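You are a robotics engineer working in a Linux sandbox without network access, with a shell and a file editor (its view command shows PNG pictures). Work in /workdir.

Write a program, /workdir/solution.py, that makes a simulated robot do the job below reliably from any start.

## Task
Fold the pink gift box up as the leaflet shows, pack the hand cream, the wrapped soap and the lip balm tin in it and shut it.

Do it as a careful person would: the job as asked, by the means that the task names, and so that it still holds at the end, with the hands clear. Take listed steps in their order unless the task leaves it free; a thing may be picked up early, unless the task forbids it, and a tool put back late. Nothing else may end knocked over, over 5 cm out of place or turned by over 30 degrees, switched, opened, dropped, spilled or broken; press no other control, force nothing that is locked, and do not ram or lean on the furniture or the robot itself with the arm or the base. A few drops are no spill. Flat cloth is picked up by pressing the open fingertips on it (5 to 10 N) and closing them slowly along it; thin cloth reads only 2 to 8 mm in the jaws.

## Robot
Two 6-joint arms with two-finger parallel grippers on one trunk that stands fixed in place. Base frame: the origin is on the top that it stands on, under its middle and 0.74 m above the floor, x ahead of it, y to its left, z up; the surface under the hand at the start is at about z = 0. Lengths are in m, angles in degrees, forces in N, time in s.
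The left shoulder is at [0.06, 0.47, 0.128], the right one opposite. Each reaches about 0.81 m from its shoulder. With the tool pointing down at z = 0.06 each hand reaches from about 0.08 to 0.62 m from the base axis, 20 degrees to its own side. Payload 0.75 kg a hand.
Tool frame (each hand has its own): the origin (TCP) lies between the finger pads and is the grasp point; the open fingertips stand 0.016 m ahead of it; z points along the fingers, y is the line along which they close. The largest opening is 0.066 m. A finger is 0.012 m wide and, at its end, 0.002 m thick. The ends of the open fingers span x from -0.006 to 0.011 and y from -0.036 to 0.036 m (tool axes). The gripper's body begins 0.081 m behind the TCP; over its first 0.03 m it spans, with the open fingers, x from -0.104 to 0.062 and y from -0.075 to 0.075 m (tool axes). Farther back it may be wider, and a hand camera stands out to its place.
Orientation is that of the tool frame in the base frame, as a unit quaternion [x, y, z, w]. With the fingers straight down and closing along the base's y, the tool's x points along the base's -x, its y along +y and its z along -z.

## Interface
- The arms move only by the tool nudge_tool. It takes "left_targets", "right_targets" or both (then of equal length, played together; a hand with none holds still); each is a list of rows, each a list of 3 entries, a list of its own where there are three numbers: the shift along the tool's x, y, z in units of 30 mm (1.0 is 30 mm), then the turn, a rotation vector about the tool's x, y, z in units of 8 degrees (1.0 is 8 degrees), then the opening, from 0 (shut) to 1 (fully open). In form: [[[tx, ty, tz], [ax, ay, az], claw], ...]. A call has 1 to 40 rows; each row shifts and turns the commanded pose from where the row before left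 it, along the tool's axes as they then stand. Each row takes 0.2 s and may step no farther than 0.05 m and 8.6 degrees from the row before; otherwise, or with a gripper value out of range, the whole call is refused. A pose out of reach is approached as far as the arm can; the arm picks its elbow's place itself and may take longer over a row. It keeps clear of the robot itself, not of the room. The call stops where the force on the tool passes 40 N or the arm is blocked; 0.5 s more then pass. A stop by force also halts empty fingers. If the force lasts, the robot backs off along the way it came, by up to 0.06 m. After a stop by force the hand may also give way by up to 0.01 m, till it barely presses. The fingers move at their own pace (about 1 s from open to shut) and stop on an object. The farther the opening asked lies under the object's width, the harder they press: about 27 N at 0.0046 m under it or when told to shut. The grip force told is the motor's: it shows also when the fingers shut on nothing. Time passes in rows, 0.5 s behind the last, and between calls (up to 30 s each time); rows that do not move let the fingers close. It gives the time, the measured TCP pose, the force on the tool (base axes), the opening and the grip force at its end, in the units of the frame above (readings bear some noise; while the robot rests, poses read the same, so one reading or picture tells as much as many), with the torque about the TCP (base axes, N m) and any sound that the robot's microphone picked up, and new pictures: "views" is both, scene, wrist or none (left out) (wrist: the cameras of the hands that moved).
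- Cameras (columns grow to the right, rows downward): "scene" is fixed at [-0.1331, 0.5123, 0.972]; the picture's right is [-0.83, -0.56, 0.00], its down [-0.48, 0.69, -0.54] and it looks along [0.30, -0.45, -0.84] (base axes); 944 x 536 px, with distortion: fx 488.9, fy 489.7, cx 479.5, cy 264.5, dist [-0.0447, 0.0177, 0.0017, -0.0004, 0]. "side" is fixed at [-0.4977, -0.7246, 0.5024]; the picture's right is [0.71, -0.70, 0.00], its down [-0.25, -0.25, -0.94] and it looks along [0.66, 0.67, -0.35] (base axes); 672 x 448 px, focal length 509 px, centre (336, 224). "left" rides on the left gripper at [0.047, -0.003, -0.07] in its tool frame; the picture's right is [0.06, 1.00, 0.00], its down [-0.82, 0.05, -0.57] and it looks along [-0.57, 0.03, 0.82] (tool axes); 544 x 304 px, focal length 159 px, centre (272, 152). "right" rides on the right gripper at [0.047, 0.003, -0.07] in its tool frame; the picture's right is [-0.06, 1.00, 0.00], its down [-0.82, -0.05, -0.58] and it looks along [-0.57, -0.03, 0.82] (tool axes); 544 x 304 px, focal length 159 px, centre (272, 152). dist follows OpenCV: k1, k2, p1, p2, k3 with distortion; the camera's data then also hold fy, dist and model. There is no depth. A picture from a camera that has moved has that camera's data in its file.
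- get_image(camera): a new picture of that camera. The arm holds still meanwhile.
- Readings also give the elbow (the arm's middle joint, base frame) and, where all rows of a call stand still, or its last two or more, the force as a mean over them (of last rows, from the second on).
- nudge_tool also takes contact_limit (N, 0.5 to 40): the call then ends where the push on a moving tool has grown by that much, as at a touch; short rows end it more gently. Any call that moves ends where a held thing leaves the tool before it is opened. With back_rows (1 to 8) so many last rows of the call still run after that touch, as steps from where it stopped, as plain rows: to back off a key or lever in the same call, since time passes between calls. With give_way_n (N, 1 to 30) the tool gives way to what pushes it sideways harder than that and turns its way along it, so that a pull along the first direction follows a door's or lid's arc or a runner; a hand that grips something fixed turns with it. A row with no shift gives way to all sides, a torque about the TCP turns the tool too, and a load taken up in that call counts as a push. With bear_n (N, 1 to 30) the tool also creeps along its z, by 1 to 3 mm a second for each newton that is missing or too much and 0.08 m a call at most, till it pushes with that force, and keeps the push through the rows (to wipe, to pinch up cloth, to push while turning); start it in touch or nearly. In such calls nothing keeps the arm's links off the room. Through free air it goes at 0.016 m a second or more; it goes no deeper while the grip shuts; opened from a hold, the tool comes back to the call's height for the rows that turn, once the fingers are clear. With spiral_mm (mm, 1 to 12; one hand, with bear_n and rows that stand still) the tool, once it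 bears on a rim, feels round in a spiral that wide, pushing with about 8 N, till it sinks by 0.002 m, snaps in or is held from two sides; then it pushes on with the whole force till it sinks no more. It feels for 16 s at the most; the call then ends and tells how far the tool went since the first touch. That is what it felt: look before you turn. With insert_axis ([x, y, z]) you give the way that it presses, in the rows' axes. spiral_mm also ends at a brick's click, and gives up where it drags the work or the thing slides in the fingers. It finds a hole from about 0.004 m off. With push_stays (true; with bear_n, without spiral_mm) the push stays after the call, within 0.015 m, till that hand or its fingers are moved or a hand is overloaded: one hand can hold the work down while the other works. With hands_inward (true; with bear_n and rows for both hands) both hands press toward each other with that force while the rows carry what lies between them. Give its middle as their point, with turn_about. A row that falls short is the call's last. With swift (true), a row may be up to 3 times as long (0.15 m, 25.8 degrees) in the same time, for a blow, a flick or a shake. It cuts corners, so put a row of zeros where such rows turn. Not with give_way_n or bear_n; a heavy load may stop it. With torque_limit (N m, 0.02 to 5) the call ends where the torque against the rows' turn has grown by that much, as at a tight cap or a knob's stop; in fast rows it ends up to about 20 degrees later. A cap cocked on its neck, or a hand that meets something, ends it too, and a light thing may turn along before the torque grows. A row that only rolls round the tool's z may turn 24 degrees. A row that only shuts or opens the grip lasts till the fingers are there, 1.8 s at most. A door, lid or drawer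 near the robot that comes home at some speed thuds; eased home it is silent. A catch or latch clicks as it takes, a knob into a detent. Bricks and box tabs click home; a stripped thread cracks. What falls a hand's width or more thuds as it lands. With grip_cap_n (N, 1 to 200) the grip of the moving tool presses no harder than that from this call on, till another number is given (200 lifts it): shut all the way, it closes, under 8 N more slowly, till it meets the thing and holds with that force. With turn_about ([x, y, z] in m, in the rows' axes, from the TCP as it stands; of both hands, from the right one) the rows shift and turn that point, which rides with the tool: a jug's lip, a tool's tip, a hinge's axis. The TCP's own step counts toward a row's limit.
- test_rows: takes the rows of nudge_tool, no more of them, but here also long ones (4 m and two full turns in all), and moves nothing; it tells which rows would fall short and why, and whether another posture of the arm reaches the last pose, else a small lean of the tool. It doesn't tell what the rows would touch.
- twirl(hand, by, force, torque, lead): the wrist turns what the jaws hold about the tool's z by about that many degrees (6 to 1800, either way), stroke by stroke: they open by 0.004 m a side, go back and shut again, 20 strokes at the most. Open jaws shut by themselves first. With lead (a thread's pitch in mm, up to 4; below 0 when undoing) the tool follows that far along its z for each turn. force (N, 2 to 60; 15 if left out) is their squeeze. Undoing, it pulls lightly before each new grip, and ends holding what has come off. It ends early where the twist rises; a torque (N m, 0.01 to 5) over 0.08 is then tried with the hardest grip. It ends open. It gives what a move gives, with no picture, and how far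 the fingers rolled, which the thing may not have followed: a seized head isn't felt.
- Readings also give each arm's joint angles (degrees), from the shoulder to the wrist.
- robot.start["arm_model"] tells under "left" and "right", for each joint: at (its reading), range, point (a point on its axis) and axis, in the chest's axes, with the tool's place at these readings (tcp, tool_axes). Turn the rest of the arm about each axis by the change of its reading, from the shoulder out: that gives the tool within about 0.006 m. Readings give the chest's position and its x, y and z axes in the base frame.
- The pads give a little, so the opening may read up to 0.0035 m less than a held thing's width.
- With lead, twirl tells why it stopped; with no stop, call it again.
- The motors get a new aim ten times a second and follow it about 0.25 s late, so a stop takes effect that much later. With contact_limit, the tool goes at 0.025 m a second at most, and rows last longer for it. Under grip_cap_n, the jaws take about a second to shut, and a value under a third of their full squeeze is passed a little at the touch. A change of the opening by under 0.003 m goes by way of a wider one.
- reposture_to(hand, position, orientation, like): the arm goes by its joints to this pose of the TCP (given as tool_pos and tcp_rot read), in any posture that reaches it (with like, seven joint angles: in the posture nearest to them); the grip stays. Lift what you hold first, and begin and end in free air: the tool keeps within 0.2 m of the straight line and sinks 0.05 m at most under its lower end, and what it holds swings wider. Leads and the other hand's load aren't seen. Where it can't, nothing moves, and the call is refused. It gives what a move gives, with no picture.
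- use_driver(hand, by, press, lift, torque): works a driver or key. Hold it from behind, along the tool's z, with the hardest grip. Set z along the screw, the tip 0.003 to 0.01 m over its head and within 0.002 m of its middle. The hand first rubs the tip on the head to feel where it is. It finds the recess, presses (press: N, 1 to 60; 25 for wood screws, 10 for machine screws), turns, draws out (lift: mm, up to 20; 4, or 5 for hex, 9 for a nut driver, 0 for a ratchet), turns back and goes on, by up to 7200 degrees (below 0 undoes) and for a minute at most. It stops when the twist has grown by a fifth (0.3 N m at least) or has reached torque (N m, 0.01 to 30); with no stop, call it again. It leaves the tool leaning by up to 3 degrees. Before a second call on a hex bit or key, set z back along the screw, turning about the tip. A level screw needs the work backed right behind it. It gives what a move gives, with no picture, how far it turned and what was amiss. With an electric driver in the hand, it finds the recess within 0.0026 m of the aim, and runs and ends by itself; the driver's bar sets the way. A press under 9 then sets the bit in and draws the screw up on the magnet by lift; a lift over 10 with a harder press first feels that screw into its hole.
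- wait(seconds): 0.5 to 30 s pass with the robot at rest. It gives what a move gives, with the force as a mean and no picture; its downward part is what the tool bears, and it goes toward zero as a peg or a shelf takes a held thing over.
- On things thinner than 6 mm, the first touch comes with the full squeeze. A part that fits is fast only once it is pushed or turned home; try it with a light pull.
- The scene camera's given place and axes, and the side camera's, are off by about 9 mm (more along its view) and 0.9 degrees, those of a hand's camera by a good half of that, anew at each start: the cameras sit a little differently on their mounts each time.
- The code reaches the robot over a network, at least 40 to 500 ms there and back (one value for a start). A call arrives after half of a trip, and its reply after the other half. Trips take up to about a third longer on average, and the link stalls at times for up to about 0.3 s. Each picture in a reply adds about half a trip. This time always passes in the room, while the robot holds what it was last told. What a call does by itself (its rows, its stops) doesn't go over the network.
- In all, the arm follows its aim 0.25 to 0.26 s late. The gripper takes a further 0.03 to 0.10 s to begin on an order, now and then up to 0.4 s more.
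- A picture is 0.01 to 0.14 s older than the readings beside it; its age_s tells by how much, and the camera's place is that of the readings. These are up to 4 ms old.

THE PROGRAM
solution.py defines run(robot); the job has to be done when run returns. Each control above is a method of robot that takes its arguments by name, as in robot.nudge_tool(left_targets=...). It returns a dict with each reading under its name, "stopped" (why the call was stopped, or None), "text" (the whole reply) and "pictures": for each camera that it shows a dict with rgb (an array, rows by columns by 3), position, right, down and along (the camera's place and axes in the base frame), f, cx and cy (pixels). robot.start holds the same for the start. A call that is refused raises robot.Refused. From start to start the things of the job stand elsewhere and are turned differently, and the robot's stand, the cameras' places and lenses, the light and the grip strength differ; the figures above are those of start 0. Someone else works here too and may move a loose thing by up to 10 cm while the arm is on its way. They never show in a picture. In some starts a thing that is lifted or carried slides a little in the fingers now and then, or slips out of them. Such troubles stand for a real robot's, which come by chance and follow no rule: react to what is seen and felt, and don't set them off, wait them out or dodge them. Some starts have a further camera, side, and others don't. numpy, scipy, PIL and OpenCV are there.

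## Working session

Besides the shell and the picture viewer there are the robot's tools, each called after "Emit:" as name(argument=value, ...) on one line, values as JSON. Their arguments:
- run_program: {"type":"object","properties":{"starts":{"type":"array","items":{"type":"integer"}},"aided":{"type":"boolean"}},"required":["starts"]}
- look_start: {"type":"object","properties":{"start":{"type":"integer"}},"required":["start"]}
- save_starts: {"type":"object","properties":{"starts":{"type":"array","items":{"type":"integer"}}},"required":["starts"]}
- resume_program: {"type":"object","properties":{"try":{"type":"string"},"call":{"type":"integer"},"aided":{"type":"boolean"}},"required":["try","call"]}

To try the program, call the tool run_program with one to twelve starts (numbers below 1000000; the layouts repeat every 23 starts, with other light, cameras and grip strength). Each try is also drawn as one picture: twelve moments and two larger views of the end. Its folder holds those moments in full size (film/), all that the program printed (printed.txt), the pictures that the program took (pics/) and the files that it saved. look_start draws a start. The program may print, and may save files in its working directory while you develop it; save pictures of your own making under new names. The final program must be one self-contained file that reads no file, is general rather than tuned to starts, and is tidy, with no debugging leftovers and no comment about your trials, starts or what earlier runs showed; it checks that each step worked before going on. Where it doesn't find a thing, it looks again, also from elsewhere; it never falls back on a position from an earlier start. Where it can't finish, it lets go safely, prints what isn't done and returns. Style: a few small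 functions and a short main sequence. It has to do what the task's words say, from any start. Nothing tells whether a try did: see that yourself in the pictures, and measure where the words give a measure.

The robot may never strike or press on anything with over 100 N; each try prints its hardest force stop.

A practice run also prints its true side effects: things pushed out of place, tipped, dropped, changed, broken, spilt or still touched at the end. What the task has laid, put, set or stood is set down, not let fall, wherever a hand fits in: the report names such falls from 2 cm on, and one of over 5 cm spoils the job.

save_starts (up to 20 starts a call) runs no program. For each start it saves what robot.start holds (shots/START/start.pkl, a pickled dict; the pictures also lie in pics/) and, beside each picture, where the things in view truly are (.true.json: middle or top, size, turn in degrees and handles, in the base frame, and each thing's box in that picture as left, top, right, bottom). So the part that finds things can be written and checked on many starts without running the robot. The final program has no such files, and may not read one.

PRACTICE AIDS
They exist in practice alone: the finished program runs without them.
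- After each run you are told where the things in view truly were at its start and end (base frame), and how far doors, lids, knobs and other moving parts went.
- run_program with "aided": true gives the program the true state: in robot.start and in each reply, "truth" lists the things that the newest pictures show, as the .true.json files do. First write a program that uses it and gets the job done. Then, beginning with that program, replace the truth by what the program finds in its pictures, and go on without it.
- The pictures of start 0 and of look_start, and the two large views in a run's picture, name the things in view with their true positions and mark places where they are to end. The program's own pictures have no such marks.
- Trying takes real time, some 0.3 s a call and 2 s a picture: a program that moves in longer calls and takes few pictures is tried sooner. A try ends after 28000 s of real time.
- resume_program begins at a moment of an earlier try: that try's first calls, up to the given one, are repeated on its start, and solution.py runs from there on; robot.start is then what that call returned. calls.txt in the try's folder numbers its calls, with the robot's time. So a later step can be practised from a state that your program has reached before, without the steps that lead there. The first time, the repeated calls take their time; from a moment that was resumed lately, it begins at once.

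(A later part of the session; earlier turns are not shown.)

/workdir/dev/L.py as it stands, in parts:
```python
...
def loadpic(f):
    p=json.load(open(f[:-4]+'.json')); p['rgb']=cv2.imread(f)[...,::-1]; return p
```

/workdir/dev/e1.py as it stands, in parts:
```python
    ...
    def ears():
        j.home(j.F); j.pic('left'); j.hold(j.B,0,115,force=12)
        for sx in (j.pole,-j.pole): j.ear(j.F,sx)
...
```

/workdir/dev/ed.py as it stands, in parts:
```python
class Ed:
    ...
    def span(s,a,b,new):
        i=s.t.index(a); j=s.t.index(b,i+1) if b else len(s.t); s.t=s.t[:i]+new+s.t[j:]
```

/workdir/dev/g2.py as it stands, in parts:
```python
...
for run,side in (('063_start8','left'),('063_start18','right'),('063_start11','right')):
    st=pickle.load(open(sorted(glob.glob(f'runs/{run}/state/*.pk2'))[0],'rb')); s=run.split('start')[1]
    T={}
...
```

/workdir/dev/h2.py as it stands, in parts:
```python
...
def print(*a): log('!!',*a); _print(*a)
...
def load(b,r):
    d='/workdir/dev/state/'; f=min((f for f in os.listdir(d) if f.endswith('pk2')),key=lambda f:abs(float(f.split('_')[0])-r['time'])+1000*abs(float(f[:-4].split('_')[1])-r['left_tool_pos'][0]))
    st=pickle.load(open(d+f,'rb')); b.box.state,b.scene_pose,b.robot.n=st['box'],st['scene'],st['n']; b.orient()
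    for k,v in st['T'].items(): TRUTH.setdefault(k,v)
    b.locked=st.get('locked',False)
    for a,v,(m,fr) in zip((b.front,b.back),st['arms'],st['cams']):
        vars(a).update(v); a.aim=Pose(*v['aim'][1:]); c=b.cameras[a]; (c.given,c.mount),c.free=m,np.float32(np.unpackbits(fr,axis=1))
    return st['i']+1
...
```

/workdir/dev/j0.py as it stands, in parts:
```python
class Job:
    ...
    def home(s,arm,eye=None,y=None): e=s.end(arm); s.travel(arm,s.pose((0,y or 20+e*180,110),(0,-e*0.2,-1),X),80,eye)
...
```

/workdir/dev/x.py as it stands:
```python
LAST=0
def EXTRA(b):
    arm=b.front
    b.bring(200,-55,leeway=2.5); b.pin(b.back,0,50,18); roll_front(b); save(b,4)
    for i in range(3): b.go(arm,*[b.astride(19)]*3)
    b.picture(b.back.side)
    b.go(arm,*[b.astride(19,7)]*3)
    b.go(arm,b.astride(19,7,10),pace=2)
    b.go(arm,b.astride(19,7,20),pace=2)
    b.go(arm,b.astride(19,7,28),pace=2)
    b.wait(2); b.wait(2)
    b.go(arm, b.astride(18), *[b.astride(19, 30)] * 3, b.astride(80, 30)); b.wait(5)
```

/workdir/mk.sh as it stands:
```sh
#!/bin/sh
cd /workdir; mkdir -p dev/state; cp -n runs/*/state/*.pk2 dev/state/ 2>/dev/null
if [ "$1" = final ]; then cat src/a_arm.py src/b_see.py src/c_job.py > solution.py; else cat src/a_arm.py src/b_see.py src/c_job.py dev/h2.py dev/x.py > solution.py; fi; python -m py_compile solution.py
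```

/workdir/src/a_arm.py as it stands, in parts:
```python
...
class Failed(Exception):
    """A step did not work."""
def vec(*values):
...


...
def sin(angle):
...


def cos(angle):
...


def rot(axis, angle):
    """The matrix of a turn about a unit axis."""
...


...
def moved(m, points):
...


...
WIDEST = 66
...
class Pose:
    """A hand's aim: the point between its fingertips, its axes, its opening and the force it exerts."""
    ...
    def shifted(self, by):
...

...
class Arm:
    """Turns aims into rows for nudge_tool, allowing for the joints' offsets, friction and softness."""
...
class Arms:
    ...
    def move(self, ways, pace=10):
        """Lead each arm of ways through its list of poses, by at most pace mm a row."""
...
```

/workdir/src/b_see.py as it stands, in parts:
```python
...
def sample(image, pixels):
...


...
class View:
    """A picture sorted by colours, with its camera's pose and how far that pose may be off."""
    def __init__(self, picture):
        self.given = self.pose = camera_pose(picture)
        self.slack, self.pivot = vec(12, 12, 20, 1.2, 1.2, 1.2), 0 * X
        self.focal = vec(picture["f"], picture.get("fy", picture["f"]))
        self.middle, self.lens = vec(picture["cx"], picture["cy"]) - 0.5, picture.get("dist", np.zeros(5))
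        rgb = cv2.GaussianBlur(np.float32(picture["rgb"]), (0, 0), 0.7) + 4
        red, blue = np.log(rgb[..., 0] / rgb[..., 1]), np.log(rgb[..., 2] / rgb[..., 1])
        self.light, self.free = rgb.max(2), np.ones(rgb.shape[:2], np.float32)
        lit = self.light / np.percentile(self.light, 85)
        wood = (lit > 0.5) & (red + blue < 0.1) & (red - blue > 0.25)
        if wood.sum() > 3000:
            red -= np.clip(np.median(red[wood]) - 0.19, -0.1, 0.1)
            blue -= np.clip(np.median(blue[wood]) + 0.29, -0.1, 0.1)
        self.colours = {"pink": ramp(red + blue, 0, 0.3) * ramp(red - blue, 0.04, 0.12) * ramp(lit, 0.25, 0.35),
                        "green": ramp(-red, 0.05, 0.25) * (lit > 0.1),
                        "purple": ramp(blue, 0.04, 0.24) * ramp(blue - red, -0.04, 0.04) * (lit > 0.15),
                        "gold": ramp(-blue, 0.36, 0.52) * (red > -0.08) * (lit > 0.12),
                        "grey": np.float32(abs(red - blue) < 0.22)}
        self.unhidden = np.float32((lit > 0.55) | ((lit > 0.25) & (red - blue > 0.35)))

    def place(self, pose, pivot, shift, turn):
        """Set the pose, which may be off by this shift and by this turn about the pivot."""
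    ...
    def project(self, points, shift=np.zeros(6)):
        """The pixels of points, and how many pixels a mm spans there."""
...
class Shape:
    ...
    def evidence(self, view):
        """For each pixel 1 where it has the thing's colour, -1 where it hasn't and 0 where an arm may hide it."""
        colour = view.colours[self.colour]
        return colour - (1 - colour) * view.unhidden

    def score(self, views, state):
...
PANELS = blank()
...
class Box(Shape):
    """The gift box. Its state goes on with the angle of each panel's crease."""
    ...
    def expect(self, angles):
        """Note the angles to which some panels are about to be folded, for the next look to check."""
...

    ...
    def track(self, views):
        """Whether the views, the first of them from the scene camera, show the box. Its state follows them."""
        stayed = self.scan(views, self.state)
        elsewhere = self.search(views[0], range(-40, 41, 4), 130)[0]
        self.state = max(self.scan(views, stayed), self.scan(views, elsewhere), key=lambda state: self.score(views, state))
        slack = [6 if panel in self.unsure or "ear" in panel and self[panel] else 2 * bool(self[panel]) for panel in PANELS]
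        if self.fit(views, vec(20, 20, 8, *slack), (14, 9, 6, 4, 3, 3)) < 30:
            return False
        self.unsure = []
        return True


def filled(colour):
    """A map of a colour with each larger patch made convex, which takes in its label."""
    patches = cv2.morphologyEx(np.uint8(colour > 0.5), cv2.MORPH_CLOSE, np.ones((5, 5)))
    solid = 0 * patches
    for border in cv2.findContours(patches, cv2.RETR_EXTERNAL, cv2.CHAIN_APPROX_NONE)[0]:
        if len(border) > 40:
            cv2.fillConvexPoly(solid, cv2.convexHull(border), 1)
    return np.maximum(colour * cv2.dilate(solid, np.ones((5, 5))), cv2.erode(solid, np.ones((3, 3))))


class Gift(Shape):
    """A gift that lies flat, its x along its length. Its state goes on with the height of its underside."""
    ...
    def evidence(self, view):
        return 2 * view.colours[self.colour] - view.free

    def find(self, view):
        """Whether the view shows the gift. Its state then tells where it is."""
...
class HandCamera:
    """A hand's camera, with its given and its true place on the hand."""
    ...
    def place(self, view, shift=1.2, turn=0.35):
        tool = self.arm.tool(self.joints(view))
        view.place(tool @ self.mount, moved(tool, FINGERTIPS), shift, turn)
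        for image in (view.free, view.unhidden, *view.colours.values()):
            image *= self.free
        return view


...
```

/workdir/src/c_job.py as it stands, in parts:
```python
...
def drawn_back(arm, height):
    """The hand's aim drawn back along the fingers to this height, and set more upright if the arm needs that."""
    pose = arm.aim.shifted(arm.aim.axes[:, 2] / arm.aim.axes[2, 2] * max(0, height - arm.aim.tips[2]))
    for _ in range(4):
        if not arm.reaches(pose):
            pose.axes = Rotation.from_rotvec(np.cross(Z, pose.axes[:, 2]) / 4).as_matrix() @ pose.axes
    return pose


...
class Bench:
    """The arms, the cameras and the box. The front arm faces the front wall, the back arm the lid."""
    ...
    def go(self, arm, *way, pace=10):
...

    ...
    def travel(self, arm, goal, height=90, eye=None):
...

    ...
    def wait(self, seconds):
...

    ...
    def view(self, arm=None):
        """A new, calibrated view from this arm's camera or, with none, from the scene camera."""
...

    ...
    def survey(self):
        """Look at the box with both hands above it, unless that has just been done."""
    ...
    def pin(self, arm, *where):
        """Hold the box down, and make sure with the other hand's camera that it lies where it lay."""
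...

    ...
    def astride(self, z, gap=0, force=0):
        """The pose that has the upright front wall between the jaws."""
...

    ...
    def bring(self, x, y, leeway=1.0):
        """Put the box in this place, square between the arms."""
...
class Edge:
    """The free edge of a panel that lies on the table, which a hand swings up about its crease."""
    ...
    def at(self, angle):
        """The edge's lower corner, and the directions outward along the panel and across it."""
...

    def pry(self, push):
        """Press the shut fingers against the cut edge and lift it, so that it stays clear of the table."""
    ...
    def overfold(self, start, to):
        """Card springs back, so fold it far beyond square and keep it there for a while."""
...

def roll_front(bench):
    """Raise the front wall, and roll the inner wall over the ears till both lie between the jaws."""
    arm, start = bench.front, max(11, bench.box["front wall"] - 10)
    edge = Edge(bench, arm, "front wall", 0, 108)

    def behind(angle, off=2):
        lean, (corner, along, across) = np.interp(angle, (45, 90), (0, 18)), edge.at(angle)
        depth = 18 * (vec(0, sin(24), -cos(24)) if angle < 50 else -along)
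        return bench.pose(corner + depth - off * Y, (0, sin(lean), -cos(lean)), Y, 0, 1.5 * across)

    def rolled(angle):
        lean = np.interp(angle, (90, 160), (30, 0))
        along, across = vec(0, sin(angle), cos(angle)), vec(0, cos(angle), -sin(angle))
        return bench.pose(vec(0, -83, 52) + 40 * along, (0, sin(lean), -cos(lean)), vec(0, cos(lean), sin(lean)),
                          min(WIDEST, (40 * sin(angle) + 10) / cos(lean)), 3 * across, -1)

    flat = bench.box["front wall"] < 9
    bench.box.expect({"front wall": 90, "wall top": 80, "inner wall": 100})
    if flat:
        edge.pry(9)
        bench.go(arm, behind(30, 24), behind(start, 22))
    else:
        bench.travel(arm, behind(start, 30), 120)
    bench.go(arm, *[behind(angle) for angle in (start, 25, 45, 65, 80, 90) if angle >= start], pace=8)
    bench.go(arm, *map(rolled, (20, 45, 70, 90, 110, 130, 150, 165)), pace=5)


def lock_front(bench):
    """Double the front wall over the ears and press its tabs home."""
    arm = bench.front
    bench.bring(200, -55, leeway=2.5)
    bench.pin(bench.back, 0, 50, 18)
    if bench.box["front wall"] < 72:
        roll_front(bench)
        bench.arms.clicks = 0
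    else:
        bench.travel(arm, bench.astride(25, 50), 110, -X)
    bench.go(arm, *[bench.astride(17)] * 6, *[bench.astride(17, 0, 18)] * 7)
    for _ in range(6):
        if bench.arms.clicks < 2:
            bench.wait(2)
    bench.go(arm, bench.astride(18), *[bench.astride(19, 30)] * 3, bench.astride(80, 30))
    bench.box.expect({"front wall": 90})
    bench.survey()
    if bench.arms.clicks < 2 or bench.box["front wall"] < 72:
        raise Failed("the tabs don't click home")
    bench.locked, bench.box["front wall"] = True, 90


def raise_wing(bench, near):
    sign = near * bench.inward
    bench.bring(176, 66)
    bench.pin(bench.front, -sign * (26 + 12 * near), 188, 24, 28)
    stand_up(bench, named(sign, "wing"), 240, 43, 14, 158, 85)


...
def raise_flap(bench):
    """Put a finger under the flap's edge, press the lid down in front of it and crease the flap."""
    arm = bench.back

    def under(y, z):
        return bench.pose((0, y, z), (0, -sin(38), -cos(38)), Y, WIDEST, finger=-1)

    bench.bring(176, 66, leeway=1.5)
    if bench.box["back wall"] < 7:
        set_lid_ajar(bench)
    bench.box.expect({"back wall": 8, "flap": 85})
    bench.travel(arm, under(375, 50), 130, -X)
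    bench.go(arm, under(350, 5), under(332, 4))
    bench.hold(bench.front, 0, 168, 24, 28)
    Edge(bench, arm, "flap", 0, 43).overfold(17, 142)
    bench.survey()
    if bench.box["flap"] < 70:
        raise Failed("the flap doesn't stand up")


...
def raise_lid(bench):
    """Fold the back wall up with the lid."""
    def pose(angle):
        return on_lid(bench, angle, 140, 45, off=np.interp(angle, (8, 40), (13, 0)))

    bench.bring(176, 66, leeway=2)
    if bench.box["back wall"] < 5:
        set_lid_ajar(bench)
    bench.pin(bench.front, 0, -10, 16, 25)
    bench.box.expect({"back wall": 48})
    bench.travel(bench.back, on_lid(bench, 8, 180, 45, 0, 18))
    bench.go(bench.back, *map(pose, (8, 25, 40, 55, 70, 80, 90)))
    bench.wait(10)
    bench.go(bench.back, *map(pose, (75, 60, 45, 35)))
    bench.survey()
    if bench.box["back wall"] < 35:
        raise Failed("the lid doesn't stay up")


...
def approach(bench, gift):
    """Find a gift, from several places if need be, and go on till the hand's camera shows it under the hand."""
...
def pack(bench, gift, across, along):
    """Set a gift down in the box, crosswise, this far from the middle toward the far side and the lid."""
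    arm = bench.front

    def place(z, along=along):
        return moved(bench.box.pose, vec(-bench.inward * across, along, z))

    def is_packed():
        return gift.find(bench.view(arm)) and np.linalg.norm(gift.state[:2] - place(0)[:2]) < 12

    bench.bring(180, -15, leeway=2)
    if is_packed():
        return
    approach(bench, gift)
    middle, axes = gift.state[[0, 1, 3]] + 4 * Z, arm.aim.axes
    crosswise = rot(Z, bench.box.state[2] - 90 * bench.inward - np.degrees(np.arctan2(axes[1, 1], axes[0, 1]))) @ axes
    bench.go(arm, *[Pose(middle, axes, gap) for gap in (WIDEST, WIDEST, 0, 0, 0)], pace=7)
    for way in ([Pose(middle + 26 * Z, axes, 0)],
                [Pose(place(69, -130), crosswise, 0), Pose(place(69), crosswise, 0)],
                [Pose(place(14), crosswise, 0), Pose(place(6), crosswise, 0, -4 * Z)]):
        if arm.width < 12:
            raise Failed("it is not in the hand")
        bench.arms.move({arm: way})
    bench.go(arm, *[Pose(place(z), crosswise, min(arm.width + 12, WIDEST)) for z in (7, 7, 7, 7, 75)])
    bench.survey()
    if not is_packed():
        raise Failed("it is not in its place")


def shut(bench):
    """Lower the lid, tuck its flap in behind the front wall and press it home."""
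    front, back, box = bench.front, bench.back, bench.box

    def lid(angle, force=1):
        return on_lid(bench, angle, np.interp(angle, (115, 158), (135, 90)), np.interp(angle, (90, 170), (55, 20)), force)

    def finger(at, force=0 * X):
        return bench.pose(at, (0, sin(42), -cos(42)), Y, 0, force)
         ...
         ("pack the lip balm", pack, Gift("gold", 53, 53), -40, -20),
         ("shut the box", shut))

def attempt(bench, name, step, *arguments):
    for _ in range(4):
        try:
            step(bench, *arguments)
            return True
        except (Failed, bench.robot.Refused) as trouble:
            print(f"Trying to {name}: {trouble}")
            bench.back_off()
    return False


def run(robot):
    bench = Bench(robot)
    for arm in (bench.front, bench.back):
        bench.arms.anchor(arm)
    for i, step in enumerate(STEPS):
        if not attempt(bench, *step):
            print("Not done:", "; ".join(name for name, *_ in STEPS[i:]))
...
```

View /workdir/t.png

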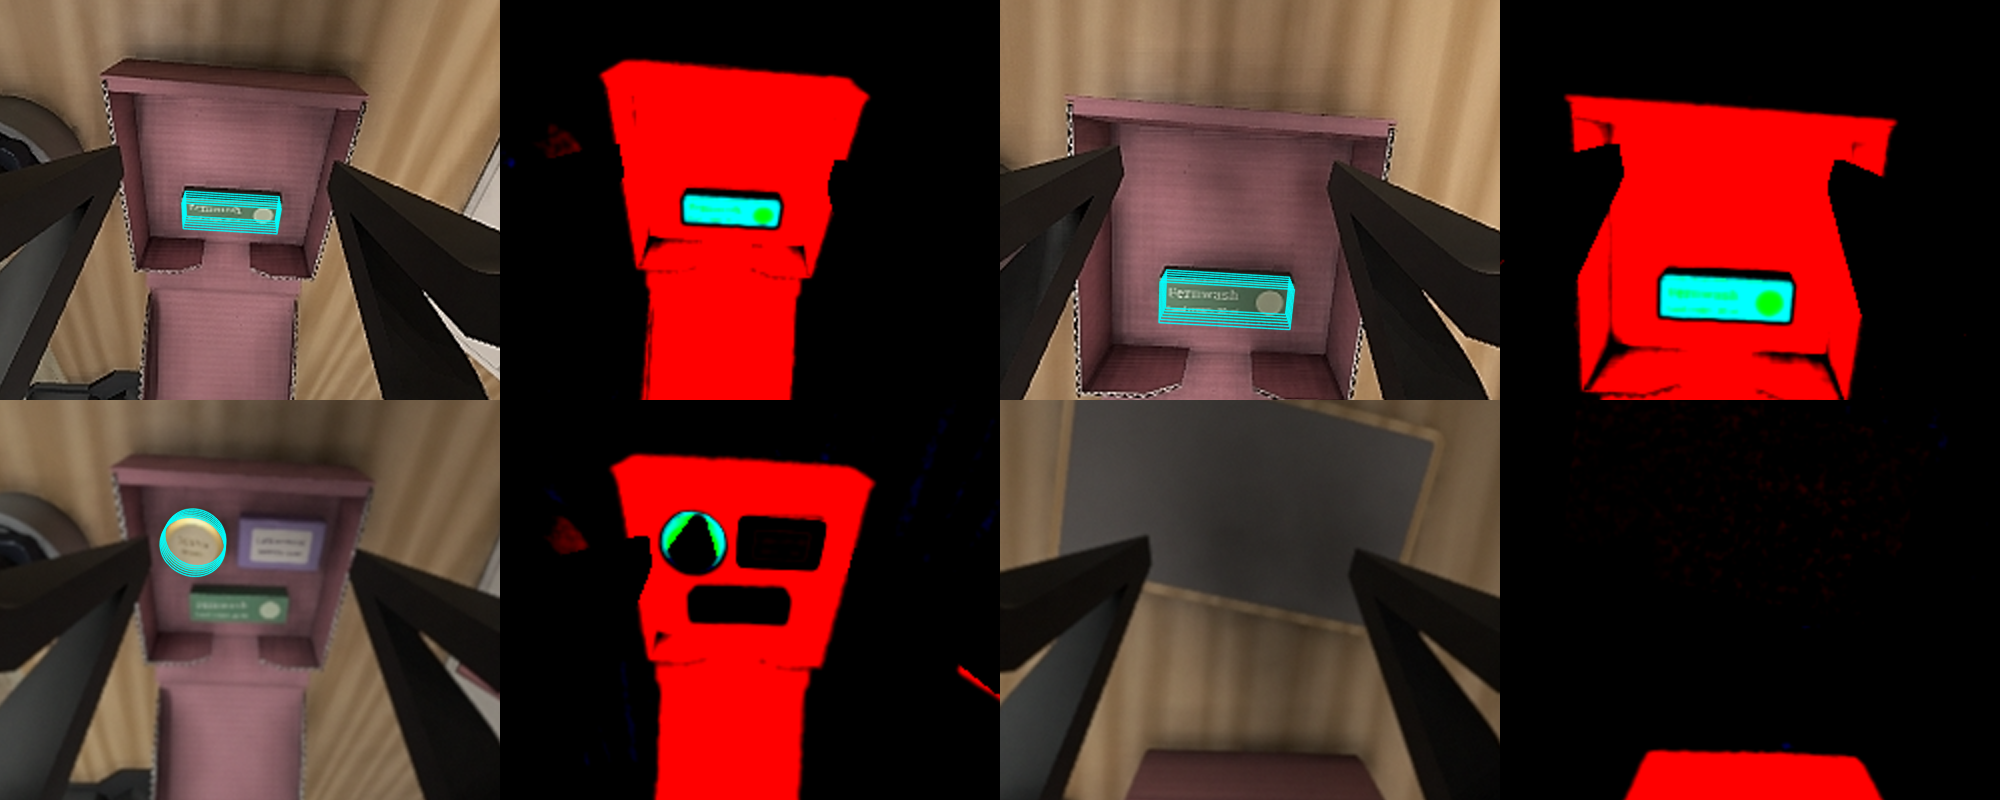

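```bash
cd /workdir && cp -r src dev/src_065 && PYTHONPATH=. python - <<'E'
from dev.ed import Ed
with Ed('src/b_see.py') as e:
    e.sub("""        self.unhidden = np.float32((lit > 0.55) | ((lit > 0.25) & (red - blue > 0.35)))
""","""        self.unhidden = np.float32((lit > 0.55) | ((lit > 0.25) & (red - blue > 0.35)))
        self.unshaded = np.float32(lit > 0.2)
""")
    e.sub("(view.free, view.unhidden, *view","(view.free, view.unhidden, view.unshaded, *view")
    e.sub("""        return 2 * view.colours[self.colour] - view.free
""","""        colour = view.colours[self.colour]
        return colour - (1 - colour) * view.unshaded
""")
    e.sub("cv2.MORPH_CLOSE, np.ones((5, 5))","cv2.MORPH_CLOSE, np.ones((7, 7))")
    e.sub("""        slack = [6 if panel in self.unsure or "ear" in panel and self[panel] else 2 * bool(self[panel]) for panel in PANELS]
""","""        slack = [6 * (panel in self.unsure or "ear" in panel and self[panel] < 0) + 2 * (panel == "back wall" and self[panel] > 0)
                 for panel in PANELS]
""")
    e.sub("""        return False


def fingertip_corners""",'''        return False

    def is_in(self, box, view):
        """Whether the view shows the gift's colour between the walls of the box."""
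        grid = np.mgrid[-70:71:2, -70:71:2, 22:23].reshape(3, -1).T
        return np.sum(sample(view.colours[self.colour], view.project(moved(box.pose, grid))[0]) > 0.5) > 25


def fingertip_corners''')
with Ed('src/c_job.py') as e:
    e.span("def roll_front(bench):","def raise_wing",'''def raise_front(bench):
    """Swing the front wall up against the ears."""
    arm, start = bench.front, max(11, bench.box["front wall"] - 10)
    edge = Edge(bench, arm, "front wall", 0, 108)

    def behind(angle, off=2):
        lean, (corner, along, across) = np.interp(angle, (45, 90), (0, 18)), edge.at(angle)
        depth = 18 * (vec(0, sin(24), -cos(24)) if angle < 50 else -along)
        return bench.pose(corner + depth - off * Y, (0, sin(lean), -cos(lean)), Y, 0, 1.5 * across)

    if bench.box["front wall"] < 9:
        edge.pry(9)
        bench.go(arm, behind(30, 24), behind(start, 22))
    else:
        bench.travel(arm, behind(start, 30), 120)
    bench.go(arm, *[behind(angle) for angle in (start, 25, 45, 65, 80, 90) if angle >= start], pace=8)


def roll_front(bench):
    """Roll the inner wall over the ears till both walls lie between the jaws."""
    def pose(angle):
        lean = np.interp(angle, (90, 160), (30, 0))
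        along, across = vec(0, sin(angle), cos(angle)), vec(0, cos(angle), -sin(angle))
        return bench.pose(vec(0, -83, 52) + 40 * along, (0, sin(lean), -cos(lean)), vec(0, cos(lean), sin(lean)),
                          min(WIDEST, (40 * sin(angle) + 10) / cos(lean)), 3 * across, -1)

    if bench.box["front wall"] > 25 and bench.box["wall top"] + bench.box["inner wall"] > 60:
        bench.travel(bench.front, pose(80).shifted(-58 * bench.box.pose[:3, 1]), 120, -X)
    else:
        raise_front(bench)
        bench.go(bench.front, *map(pose, (20, 45, 70)), pace=5)
    bench.go(bench.front, *map(pose, (80, 90, 110, 130, 150, 165)), pace=5)


def press_tabs_home(bench):
    """Pinch the doubled wall, with a new grip whenever it sticks, and stroke it down till both tabs click."""
    arm = bench.front
    for _ in range(8):
        bench.go(arm, *[bench.astride(20, 7)] * 4)
        if arm.width < 12:
            bench.go(arm, *[bench.astride(19, 7, 26)] * 4, bench.astride(20, 7), pace=2)
        if bench.arms.clicks >= 2:
            break
        bench.go(arm, *[bench.astride(20, arm.width + 3.5)] * 2)
    bench.go(arm, *[bench.astride(20, 30)] * 3, bench.astride(80, 30))


def lock_front(bench):
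    """Double the front wall over the ears and press its tabs home."""
    box = bench.box
    bench.bring(200, -55, leeway=2.5)
    bench.pin(bench.back, 0, 50, 18)
    box.expect({panel: box[panel] for panel in ("front wall", "wall top", "inner wall")})
    if box["front wall"] < 72:
        bench.arms.clicks = 0
        roll_front(bench)
    else:
        bench.travel(bench.front, bench.astride(25, 50), 110, -X)
    box["front wall"], box["wall top"], box["inner wall"] = 90, 82, 98
    press_tabs_home(bench)
    if bench.arms.clicks < 2:
        raise Failed("the tabs don't click home")
    bench.locked, box.unsure = True, []


''')
    e.sub("""    bench.bring(176, 66, leeway=1.5)
    if bench.box["back wall"] < 7:""","""    bench.bring(200, 74, leeway=1.2)
    if bench.box["back wall"] < 7:""")
    e.sub("""    bench.go(arm, under(350, 5), under(332, 4))
""","""    bench.go(arm, under(352, 18), under(324, 11))
""")
    e.sub("""overfold(17, 142)""","""overfold(30, 142)""")
    e.sub("""    bench.bring(176, 66, leeway=2)
    if bench.box["back wall"] < 5:""","""    bench.bring(200, 74, leeway=2)
    if bench.box["back wall"] < 5:""")
    e.sub("bench.pin(bench.front, 0, -10, 16, 25)","bench.pin(bench.front, 0, -35, 16, 23)")
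    e.sub("""(8, 25, 40, 55, 70, 80, 90)))
    bench.wait(10)
    bench.go(bench.back, *map(pose, (75, 60, 45, 35)))""","""(8, 25, 40, 55, 70, 80, 90, 103)))
    bench.wait(15)
    bench.go(bench.back, *map(pose, (90, 75, 60, 45, 35)))""")
    e.sub("""bench.box["back wall"] < 35:""","""bench.box["back wall"] < 30:""")
    e.span("    def is_packed():","def shut(bench)",'''    bench.bring(180, -15, leeway=2)
    if gift.is_in(bench.box, bench.view(arm)):
        return
    approach(bench, gift)
    middle, axes = gift.state[[0, 1, 3]] + 6.5 * Z, arm.aim.axes
    crosswise = rot(Z, bench.box.state[2] - 90 * bench.inward - np.degrees(np.arctan2(axes[1, 1], axes[0, 1]))) @ axes
    bench.go(arm, *[Pose(middle, axes, gap) for gap in (WIDEST, WIDEST, 0, 0, 0)], pace=7)
    for way in ([Pose(middle + 26 * Z, axes, 0)], [Pose(place(72, -130), crosswise, 0)],
                [Pose(place(z), crosswise, 0) for z in (72, 28)]):
        if arm.width < 12:
            raise Failed("it is not in the hand")
        bench.arms.move({arm: way})
    for z in (21, 15, 11, 8):
        if arm.force[2] < 7:
            bench.go(arm, Pose(place(z), crosswise, 0))
    loose = Pose(arm.aim.tips, crosswise, min(arm.width + 12, WIDEST))
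    bench.go(arm, *[loose] * 4, loose.shifted(Z * (78 - loose.tips[2])))
    bench.survey()
    if not gift.is_in(bench.box, bench.view(arm)):
        raise Failed("it is not in the box")


''')
    e.sub("    for _ in range(4):\n        try:\n            step","    for _ in range(6):\n        try:\n            step")
E
cat > dev/g3.py <<'E'
from dev.L import *
for run,side,ns in (('065_start13','left',(273,275,277,289,303,307)),('065_start5','left',(251,253,266,269,271,283,286,288,300,318))):
    st=pickle.load(open(sorted(glob.glob(f'runs/{run}/state/*.pk2'))[0],'rb'))
    arm=Arm(side,st['reply']); arm.offsets=st['arms'][0]['offsets']; c=HandCamera.__new__(HandCamera); c.arm=arm; (c.given,c.mount),fr=st['cams'][0]; c.free=np.float32(np.unpackbits(fr,axis=1))
    box=Box(180,-5); box.state[2]=180
    for n in ns:
        p=loadpic(f'runs/{run}/pics/{n}_{side}.png'); o=''
        for g in [Gift('green',90,30),Gift('purple',70,44),Gift('gold',53,53)]:
            v=c.place(View(p)); grid_=np.mgrid[-70:71:2,-70:71:2,22:23].reshape(3,-1).T
            k=np.sum(sample(v.colours[g.colour],v.project(moved(box.pose,grid_))[0])>0.5)
            ok=g.find(v); o+=f' | {k} {ok} {g.state.round() if ok else ""}'
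        print(n,o)
E
python -m dev.g3; python -m dev.g2; cat dry2.py | head -70
```

```text
273  | 0 False  | 0 False  | 0 False 
275  | 0 True [218. 286.  92.   9.] | 0 True [146. 283.  92.   9.] | 0 True [ 69. 280.  90.   9.]
277  | 0 True [220. 286.  93.   9.] | 0 True [145. 283.  91.   9.] | 0 True [ 68. 279.  90.   9.]
289  | 592 False  | 0 False  | 0 False 
303  | 143 True [184. -55.   1.   9.] | 0 True [151. 283.  93.   9.] | 0 True [ 73. 281.  90.   9.]
307  | 590 True [183. -41.  -0.   2.] | 0 False  | 0 False 
251  | 0 True [230. 257.  80.   9.] | 0 True [158. 269.  81.   9.] | 0 True [ 83. 283.  90.   9.]
253  | 0 True [231. 258.  82.   9.] | 0 True [158. 270.  80.   9.] | 0 True [ 81. 281.  90.   9.]
266  | 619 True [181. -45.  -1.   2.] | 0 False  | 0 False 
269  | 333 True [179. -46.  10.   9.] | 0 True [159. 268.  81.   9.] | 0 True [ 83. 282.  90.   9.]
271  | 0 False  | 0 True [159. 269.  81.   9.] | 0 True [ 83. 281.  90.   9.]
283  | 608 False  | 278 True [214.  20. 179.   2.] | 0 False 
286  | 401 True [181. -51.   0.   9.] | 264 False  | 0 True [ 84. 282.  90.   9.]
288  | 0 False  | 0 False  | 0 True [ 84. 280.  90.   9.]
300  | 609 True [182. -45. 181.   2.] | 290 True [213.  21.   1.   2.] | 98 False 
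318  | 514 True [183. -39.   2.   9.] | 308 True [214.  25.   1.   2.] | 186 True [141.  21.  90.   2.]
063_start8 0  True 0.85 [ 3.9 -0.2 -0.3  0. ] True 0.86 [ 3.4 -1.2 -0.   0. ] True 0.72 [  1.8   1.8 -16.    0. ] 0.2s
063_start8 1  True 0.91 [ 2.7 -1.2 -0.3  0. ] True 0.89 [ 2.8 -0.1  0.2  0. ] True 0.81 [  1.9   0.1 -16.    0. ] 0.2s
063_start8 2  True 0.91 [ 4.5  1.4 -0.4  0. ] True 0.81 [ 2.  -1.2 -0.5  0. ] True 0.86 [  2.8  -0.1 -16.    0. ] 0.2s
063_start18 0  True 0.79 [-1.8 -0.2 -1.1  0. ] True 0.79 [-0.5 -1.2 -0.5  0. ] True 0.55 [-1.6 -2.2 16.   0. ] 0.2s
063_start18 1  True 0.79 [-3.3 -1.  -3.2  0. ] True 0.75 [-3.2 -0.1 -1.1  0. ] True 0.77 [-1.6 -0.7 16.   0. ] 0.2s
063_start18 2  True 0.82 [ 0.2  1.1 -0.7  0. ] True 0.84 [-0.7  0.7 -0.7  0. ] True 0.73 [ 0.6 -1.5 16.   0. ] 0.2s
063_start11 0  True 0.83 [-5.3  0.2 -0.1  0. ] True 0.81 [-4.9 -0.8 -0.2  0. ] True 0.57 [-5.3 -1.8 15.   0. ] 0.2s
063_start11 1  True 0.86 [-8.6 -1.2 -0.9  0. ] True 0.76 [-7.4 -1.1 -0.3  0. ] True 0.81 [-5.1 -1.8 15.   0. ] 0.2s
063_start11 2  True 0.73 [-4.8 -1.1 -0.5  0. ] True 0.84 [-4.8 -0.3  0.3  0. ] True 0.74 [-3.5 -2.3 15.   0. ] 0.2s
# dry run of solution.py on an ideal robot: dry.py START | dry.py TAG
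import sys,pickle,json,runpy,os,copy,numpy as np,shutil
from scipy.spatial.transform import Rotation as Ro
a=sys.argv[1]; SEEN=set()
from scipy.spatial import cKDTree
import inspect
def boxp(*r): return np.stack(np.meshgrid(*[np.linspace(a,b,int((b-a)/14)+2) for a,b in r]),-1).reshape(-1,3)
BODY=np.vstack([boxp((-40,25),(-75,75),(-111,-81)),boxp((-104,0),(-23,23),(-135,-85)),boxp((25,62),(-13,13),(-100,-62)),boxp((-30,30),(-30,30),(-225,-111))])
def hand(p,Q,c):
    f=[(x*(5+d*0.33)+2.5,sg*(c*33+t*(2+d*0.42)),16-d) for d in (0,15,30,45,60) for x in (-1,1) for sg in (-1,1) for t in (0,1)]
    return p*1000+Q.apply(np.vstack([BODY,f]))
def clear(H):
    P=np.vstack(H); pole=np.hypot(P[:,0]+0.36*np.maximum(P[:,2]-45,0),P[:,1])-np.where(P[:,2]<28,47,np.where(P[:,2]<75,32,20))
    return dict(hands=cKDTree(H[0]).query(H[1])[0].min(),pole=pole.min(),leaflet=np.where((abs(P[:,1]+10)<275)&(P[:,2]<270),(330+0.73*P[:,2]-P[:,0])*0.8,99).min(),table=min(h[:len(BODY),2].min() for h in H))
class R:
    class Refused(Exception): pass
    def __init__(s): s.start=st; s.r=dict(st); s.r['text']=''; s.r['stopped']=None; s.n=0
    def out(s):
        s.n+=1
        for t in s.r['truth']:
            if 'now' in t: t['now']=20
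        return dict(s.r)
    def put(s,c,yaw):
        for t in s.r['truth']:
            if t['name'].endswith('inside'): t['top']=list(c/1000); t['yaw']=yaw
    def get_image(s,**k): return s.out()
    def wait(s,**k): return s.out()
    def reposture_to(s,hand,position,orientation): s.r[hand+'_tool_pos']=position; s.r[hand+'_tcp_rot']=orientation; return s.out()
    def nudge_tool(s,**k):
        S={h:[np.array(s.r[h+'_tool_pos']),Ro.from_quat(s.r[h+'_tcp_rot']),s.r[h+'_grip_width']/0.066] for h in ('left','right')}; low={}
        for i in range(max(len(k.get(h+'_targets',[])) for h in S)):
            for h,(p,Q,c) in S.items():
                if h+'_targets' in k: d,w,c=k[h+'_targets'][i]; S[h]=[p+Q.apply(d)*0.03,Q*Ro.from_rotvec(np.radians(w)*8),c]
            H=[hand(*v) for v in S.values()]
            for n,v in clear(H).items():
                if n=='hands' and v<low.get(n,999): pt=H[1][cKDTree(H[0]).query(H[1])[0].argmin()]; info=[Q.inv().apply(pt-p*1000).round() for p,Q,c in S.values()]
                low[n]=min(low.get(n,999),v)
        for h,(p,Q,c) in S.items(): s.r[h+'_tool_pos']=list(p); s.r[h+'_tcp_rot']=list(Q.as_quat()); s.r[h+'_grip_width']=c*0.066
        bad={n:round(v) for n,v in low.items() if (n=='pole' and v<25 if CMD else v<(20 if n=='hands' else 5))}
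        where='>'.join(f'{f.function}:{f.lineno}' for f in inspect.stack()[::-1] if 'c_job' in f.filename and f.function not in('f','play','move','go','run','attempt'))
        if bad and where not in SEEN: SEEN.add(where); print('NEAR',bad,where,*(info if 'hands' in bad else []))
        s.r['time']+=0.5+0.2*max(len(k.get(h+'_targets',[])) for h in ('left','right')); return s.out()

import cv2
st=pickle.load(open(f'shots/{a}/start.pkl','rb')); T={t['name']:t for t in json.load(open(f'shots/{a}/pics/000_scene.true.json'))['things']}; st['truth']=[]
for c in ('left','right','side'):
    if os.path.exists(f'shots/{a}/pics/000_{c}.true.json'): T.update({t['name']:t for t in json.load(open(f'shots/{a}/pics/000_{c}.true.json'))['things']})
G={}
for f in ('a_arm','b_see','c_job'): exec(compile(open(f'/workdir/src/{f}.py').read(),f'/workdir/src/{f}.py','exec'),G)
CMD='cmd' in sys.argv; G['STIFFNESS']*=1 if CMD else 1000; G['Arm'].settle=lambda s:0; B=[]; I=G['Bench'].__init__; G['Bench'].__init__=lambda s,r:(I(s,r),B.append(s))[0]
pose=lambda t:[t['centre'][0]*1000,t['centre'][1]*1000,t['yaw']]
fing={h:np.median([cv2.imread(f).max(2) for f in __import__('glob').glob(f'runs/062_start5/pics/*{h}.png')],0)<48 for h in ('left','right')}
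GIFTS=dict(zip(('hand cream','wrapped soap','lip balm tin'),[x[2] for x in G['STEPS'] if x[0].startswith('pack')])); GS={k:np.r_[pose(T[k]),9] if k in T else np.r_[pose(T['gift goods board']),9] for k in GIFTS}; HELD=[]
_n=R.nudge_tool
def nudge(s,**k):
    o=_n(s,**k); h=B[0].front.side; Q=Ro.from_quat(o[h+'_tcp_rot']); p=np.array(o[h+'_tool_pos'])*1000+Q.apply([3,0,16])
    if h+'_targets' in k:
        if k[h+'_targets'][-1][2]>0.1: HELD.clear()
        elif not HELD: HELD.extend(n for n in GS if np.linalg.norm(p-GS[n][[0,1,3]])<15)
    for n in HELD: x=Q.apply([1,0,0]); GS[n]=np.r_[p[:2],np.degrees(np.arctan2(x[1],x[0])),3]; o[h+'_grip_width']=s.r[h+'_grip_width']=GIFTS[n].width/1000
    return o
R.nudge_tool=nudge
def get_image(s,camera):
    p=dict(st['pictures'][camera]); b=B[0]
    if camera!='scene':
        fr=lambda r:G['frame'](Ro.from_quat(r[camera+'_tcp_rot']).as_matrix(),np.array(r[camera+'_tool_pos'])*1000)
        m=fr(s.r)@np.linalg.inv(fr(st))@G['camera_pose'](p); p.update(right=m[:3,0],down=m[:3,1],along=m[:3,2],position=m[:3,3]/1000)
    v=G['View'](p); box=G['Box'](0,0); box.state[:3]=pose(T['pink gift box'])
    if b.scene_pose is not None: box=b.box
    im=np.zeros_like(p['rgb']); im[:]=(160,125,85); im[cv2.morphologyEx(box.draw(v,box.state),cv2.MORPH_CLOSE,np.ones((3,3)))>0]=(185,125,130)
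```

```bash
cd /workdir && sed -n '70,120p' dry2.py; PYTHONPATH=. python - <<'E'
from dev.ed import Ed
with Ed('src/c_job.py') as e:
    e.sub("""         ("shut the box", shut))""","""         ("shut the box", shut),
         ("take the hands away", Bench.park))""")
E
: > dev/x.py; ./mk.sh; (python dry2.py 0 fast cmd > /tmp/d0.txt 2>&1 & python dry2.py 18 fast > /tmp/d18.txt 2>&1; wait); cut -c1-160 /tmp/d0.txt /tmp/d18.txt
```

```text
    im=np.zeros_like(p['rgb']); im[:]=(160,125,85); im[cv2.morphologyEx(box.draw(v,box.state),cv2.MORPH_CLOSE,np.ones((3,3)))>0]=(185,125,130)
    for k,g in GIFTS.items():
        im[g.draw(v,GS[k])>0]={'green':(60,100,70),'purple':(110,90,140),'gold':(150,115,40)}[g.colour]
    if camera!='scene': im[fing[camera]]=35
    p['rgb']=im; return {'pictures':{camera:p},'text':'taken'}
R.get_image=get_image; r=R(); r.r['text']='click'
if len(sys.argv)>2: G['Bench'].look=lambda s,*a,**k:s.box.unsure.clear() or 0
A=G['attempt']
def attempt(b,name,step,*x):
    if CMD and b.scene_pose is not None: b.arms.left.offsets=np.r_[3.5,0,0,0,0,0]; b.arms.right.offsets=np.r_[-3.5,0,0,0,0,0]
    try: step(b,*x)
    except G['Failed'] as e:
        import traceback; print('FAILED',name,e,'>'.join(f'{f.name}:{f.lineno}' for f in traceback.extract_tb(e.__traceback__) if 'c_job' in f.filename)); b.back_off()
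    return True
G['attempt']=attempt
try: G['run'](r); print('dry ok',r.n,'calls',round(r.r['time']),'s')
except Exception:
    import traceback; print(''.join(traceback.format_exc().splitlines(True)[-12:]).replace('~','').replace('^','')); sys.exit(1)
NEAR {'pole': 20} raise_side:297>pin:130>hold:90
NEAR {'pole': 20} raise_side:300>stand_up:281>pry:248>travel:75
NEAR {'pole': 20} raise_side:300>stand_up:281>pry:249
NEAR {'pole': 20} raise_side:300>stand_up:281>pry:253>braced:71>together:66
NEAR {'pole': 20} raise_side:300>stand_up:282>reach_behind:264>travel:75
NEAR {'pole': 20} raise_side:300>stand_up:282>reach_behind:265
NEAR {'pole': 20} raise_side:300>stand_up:283>overfold:270
NEAR {'pole': 20} raise_side:300>stand_up:283>overfold:273
NEAR {'pole': 20} turn_ears:329>turn_ear:316
The box is folded, packed and shut.
dry ok 198 calls 569 s
The box is folded, packed and shut.
dry ok 198 calls 570 s
```

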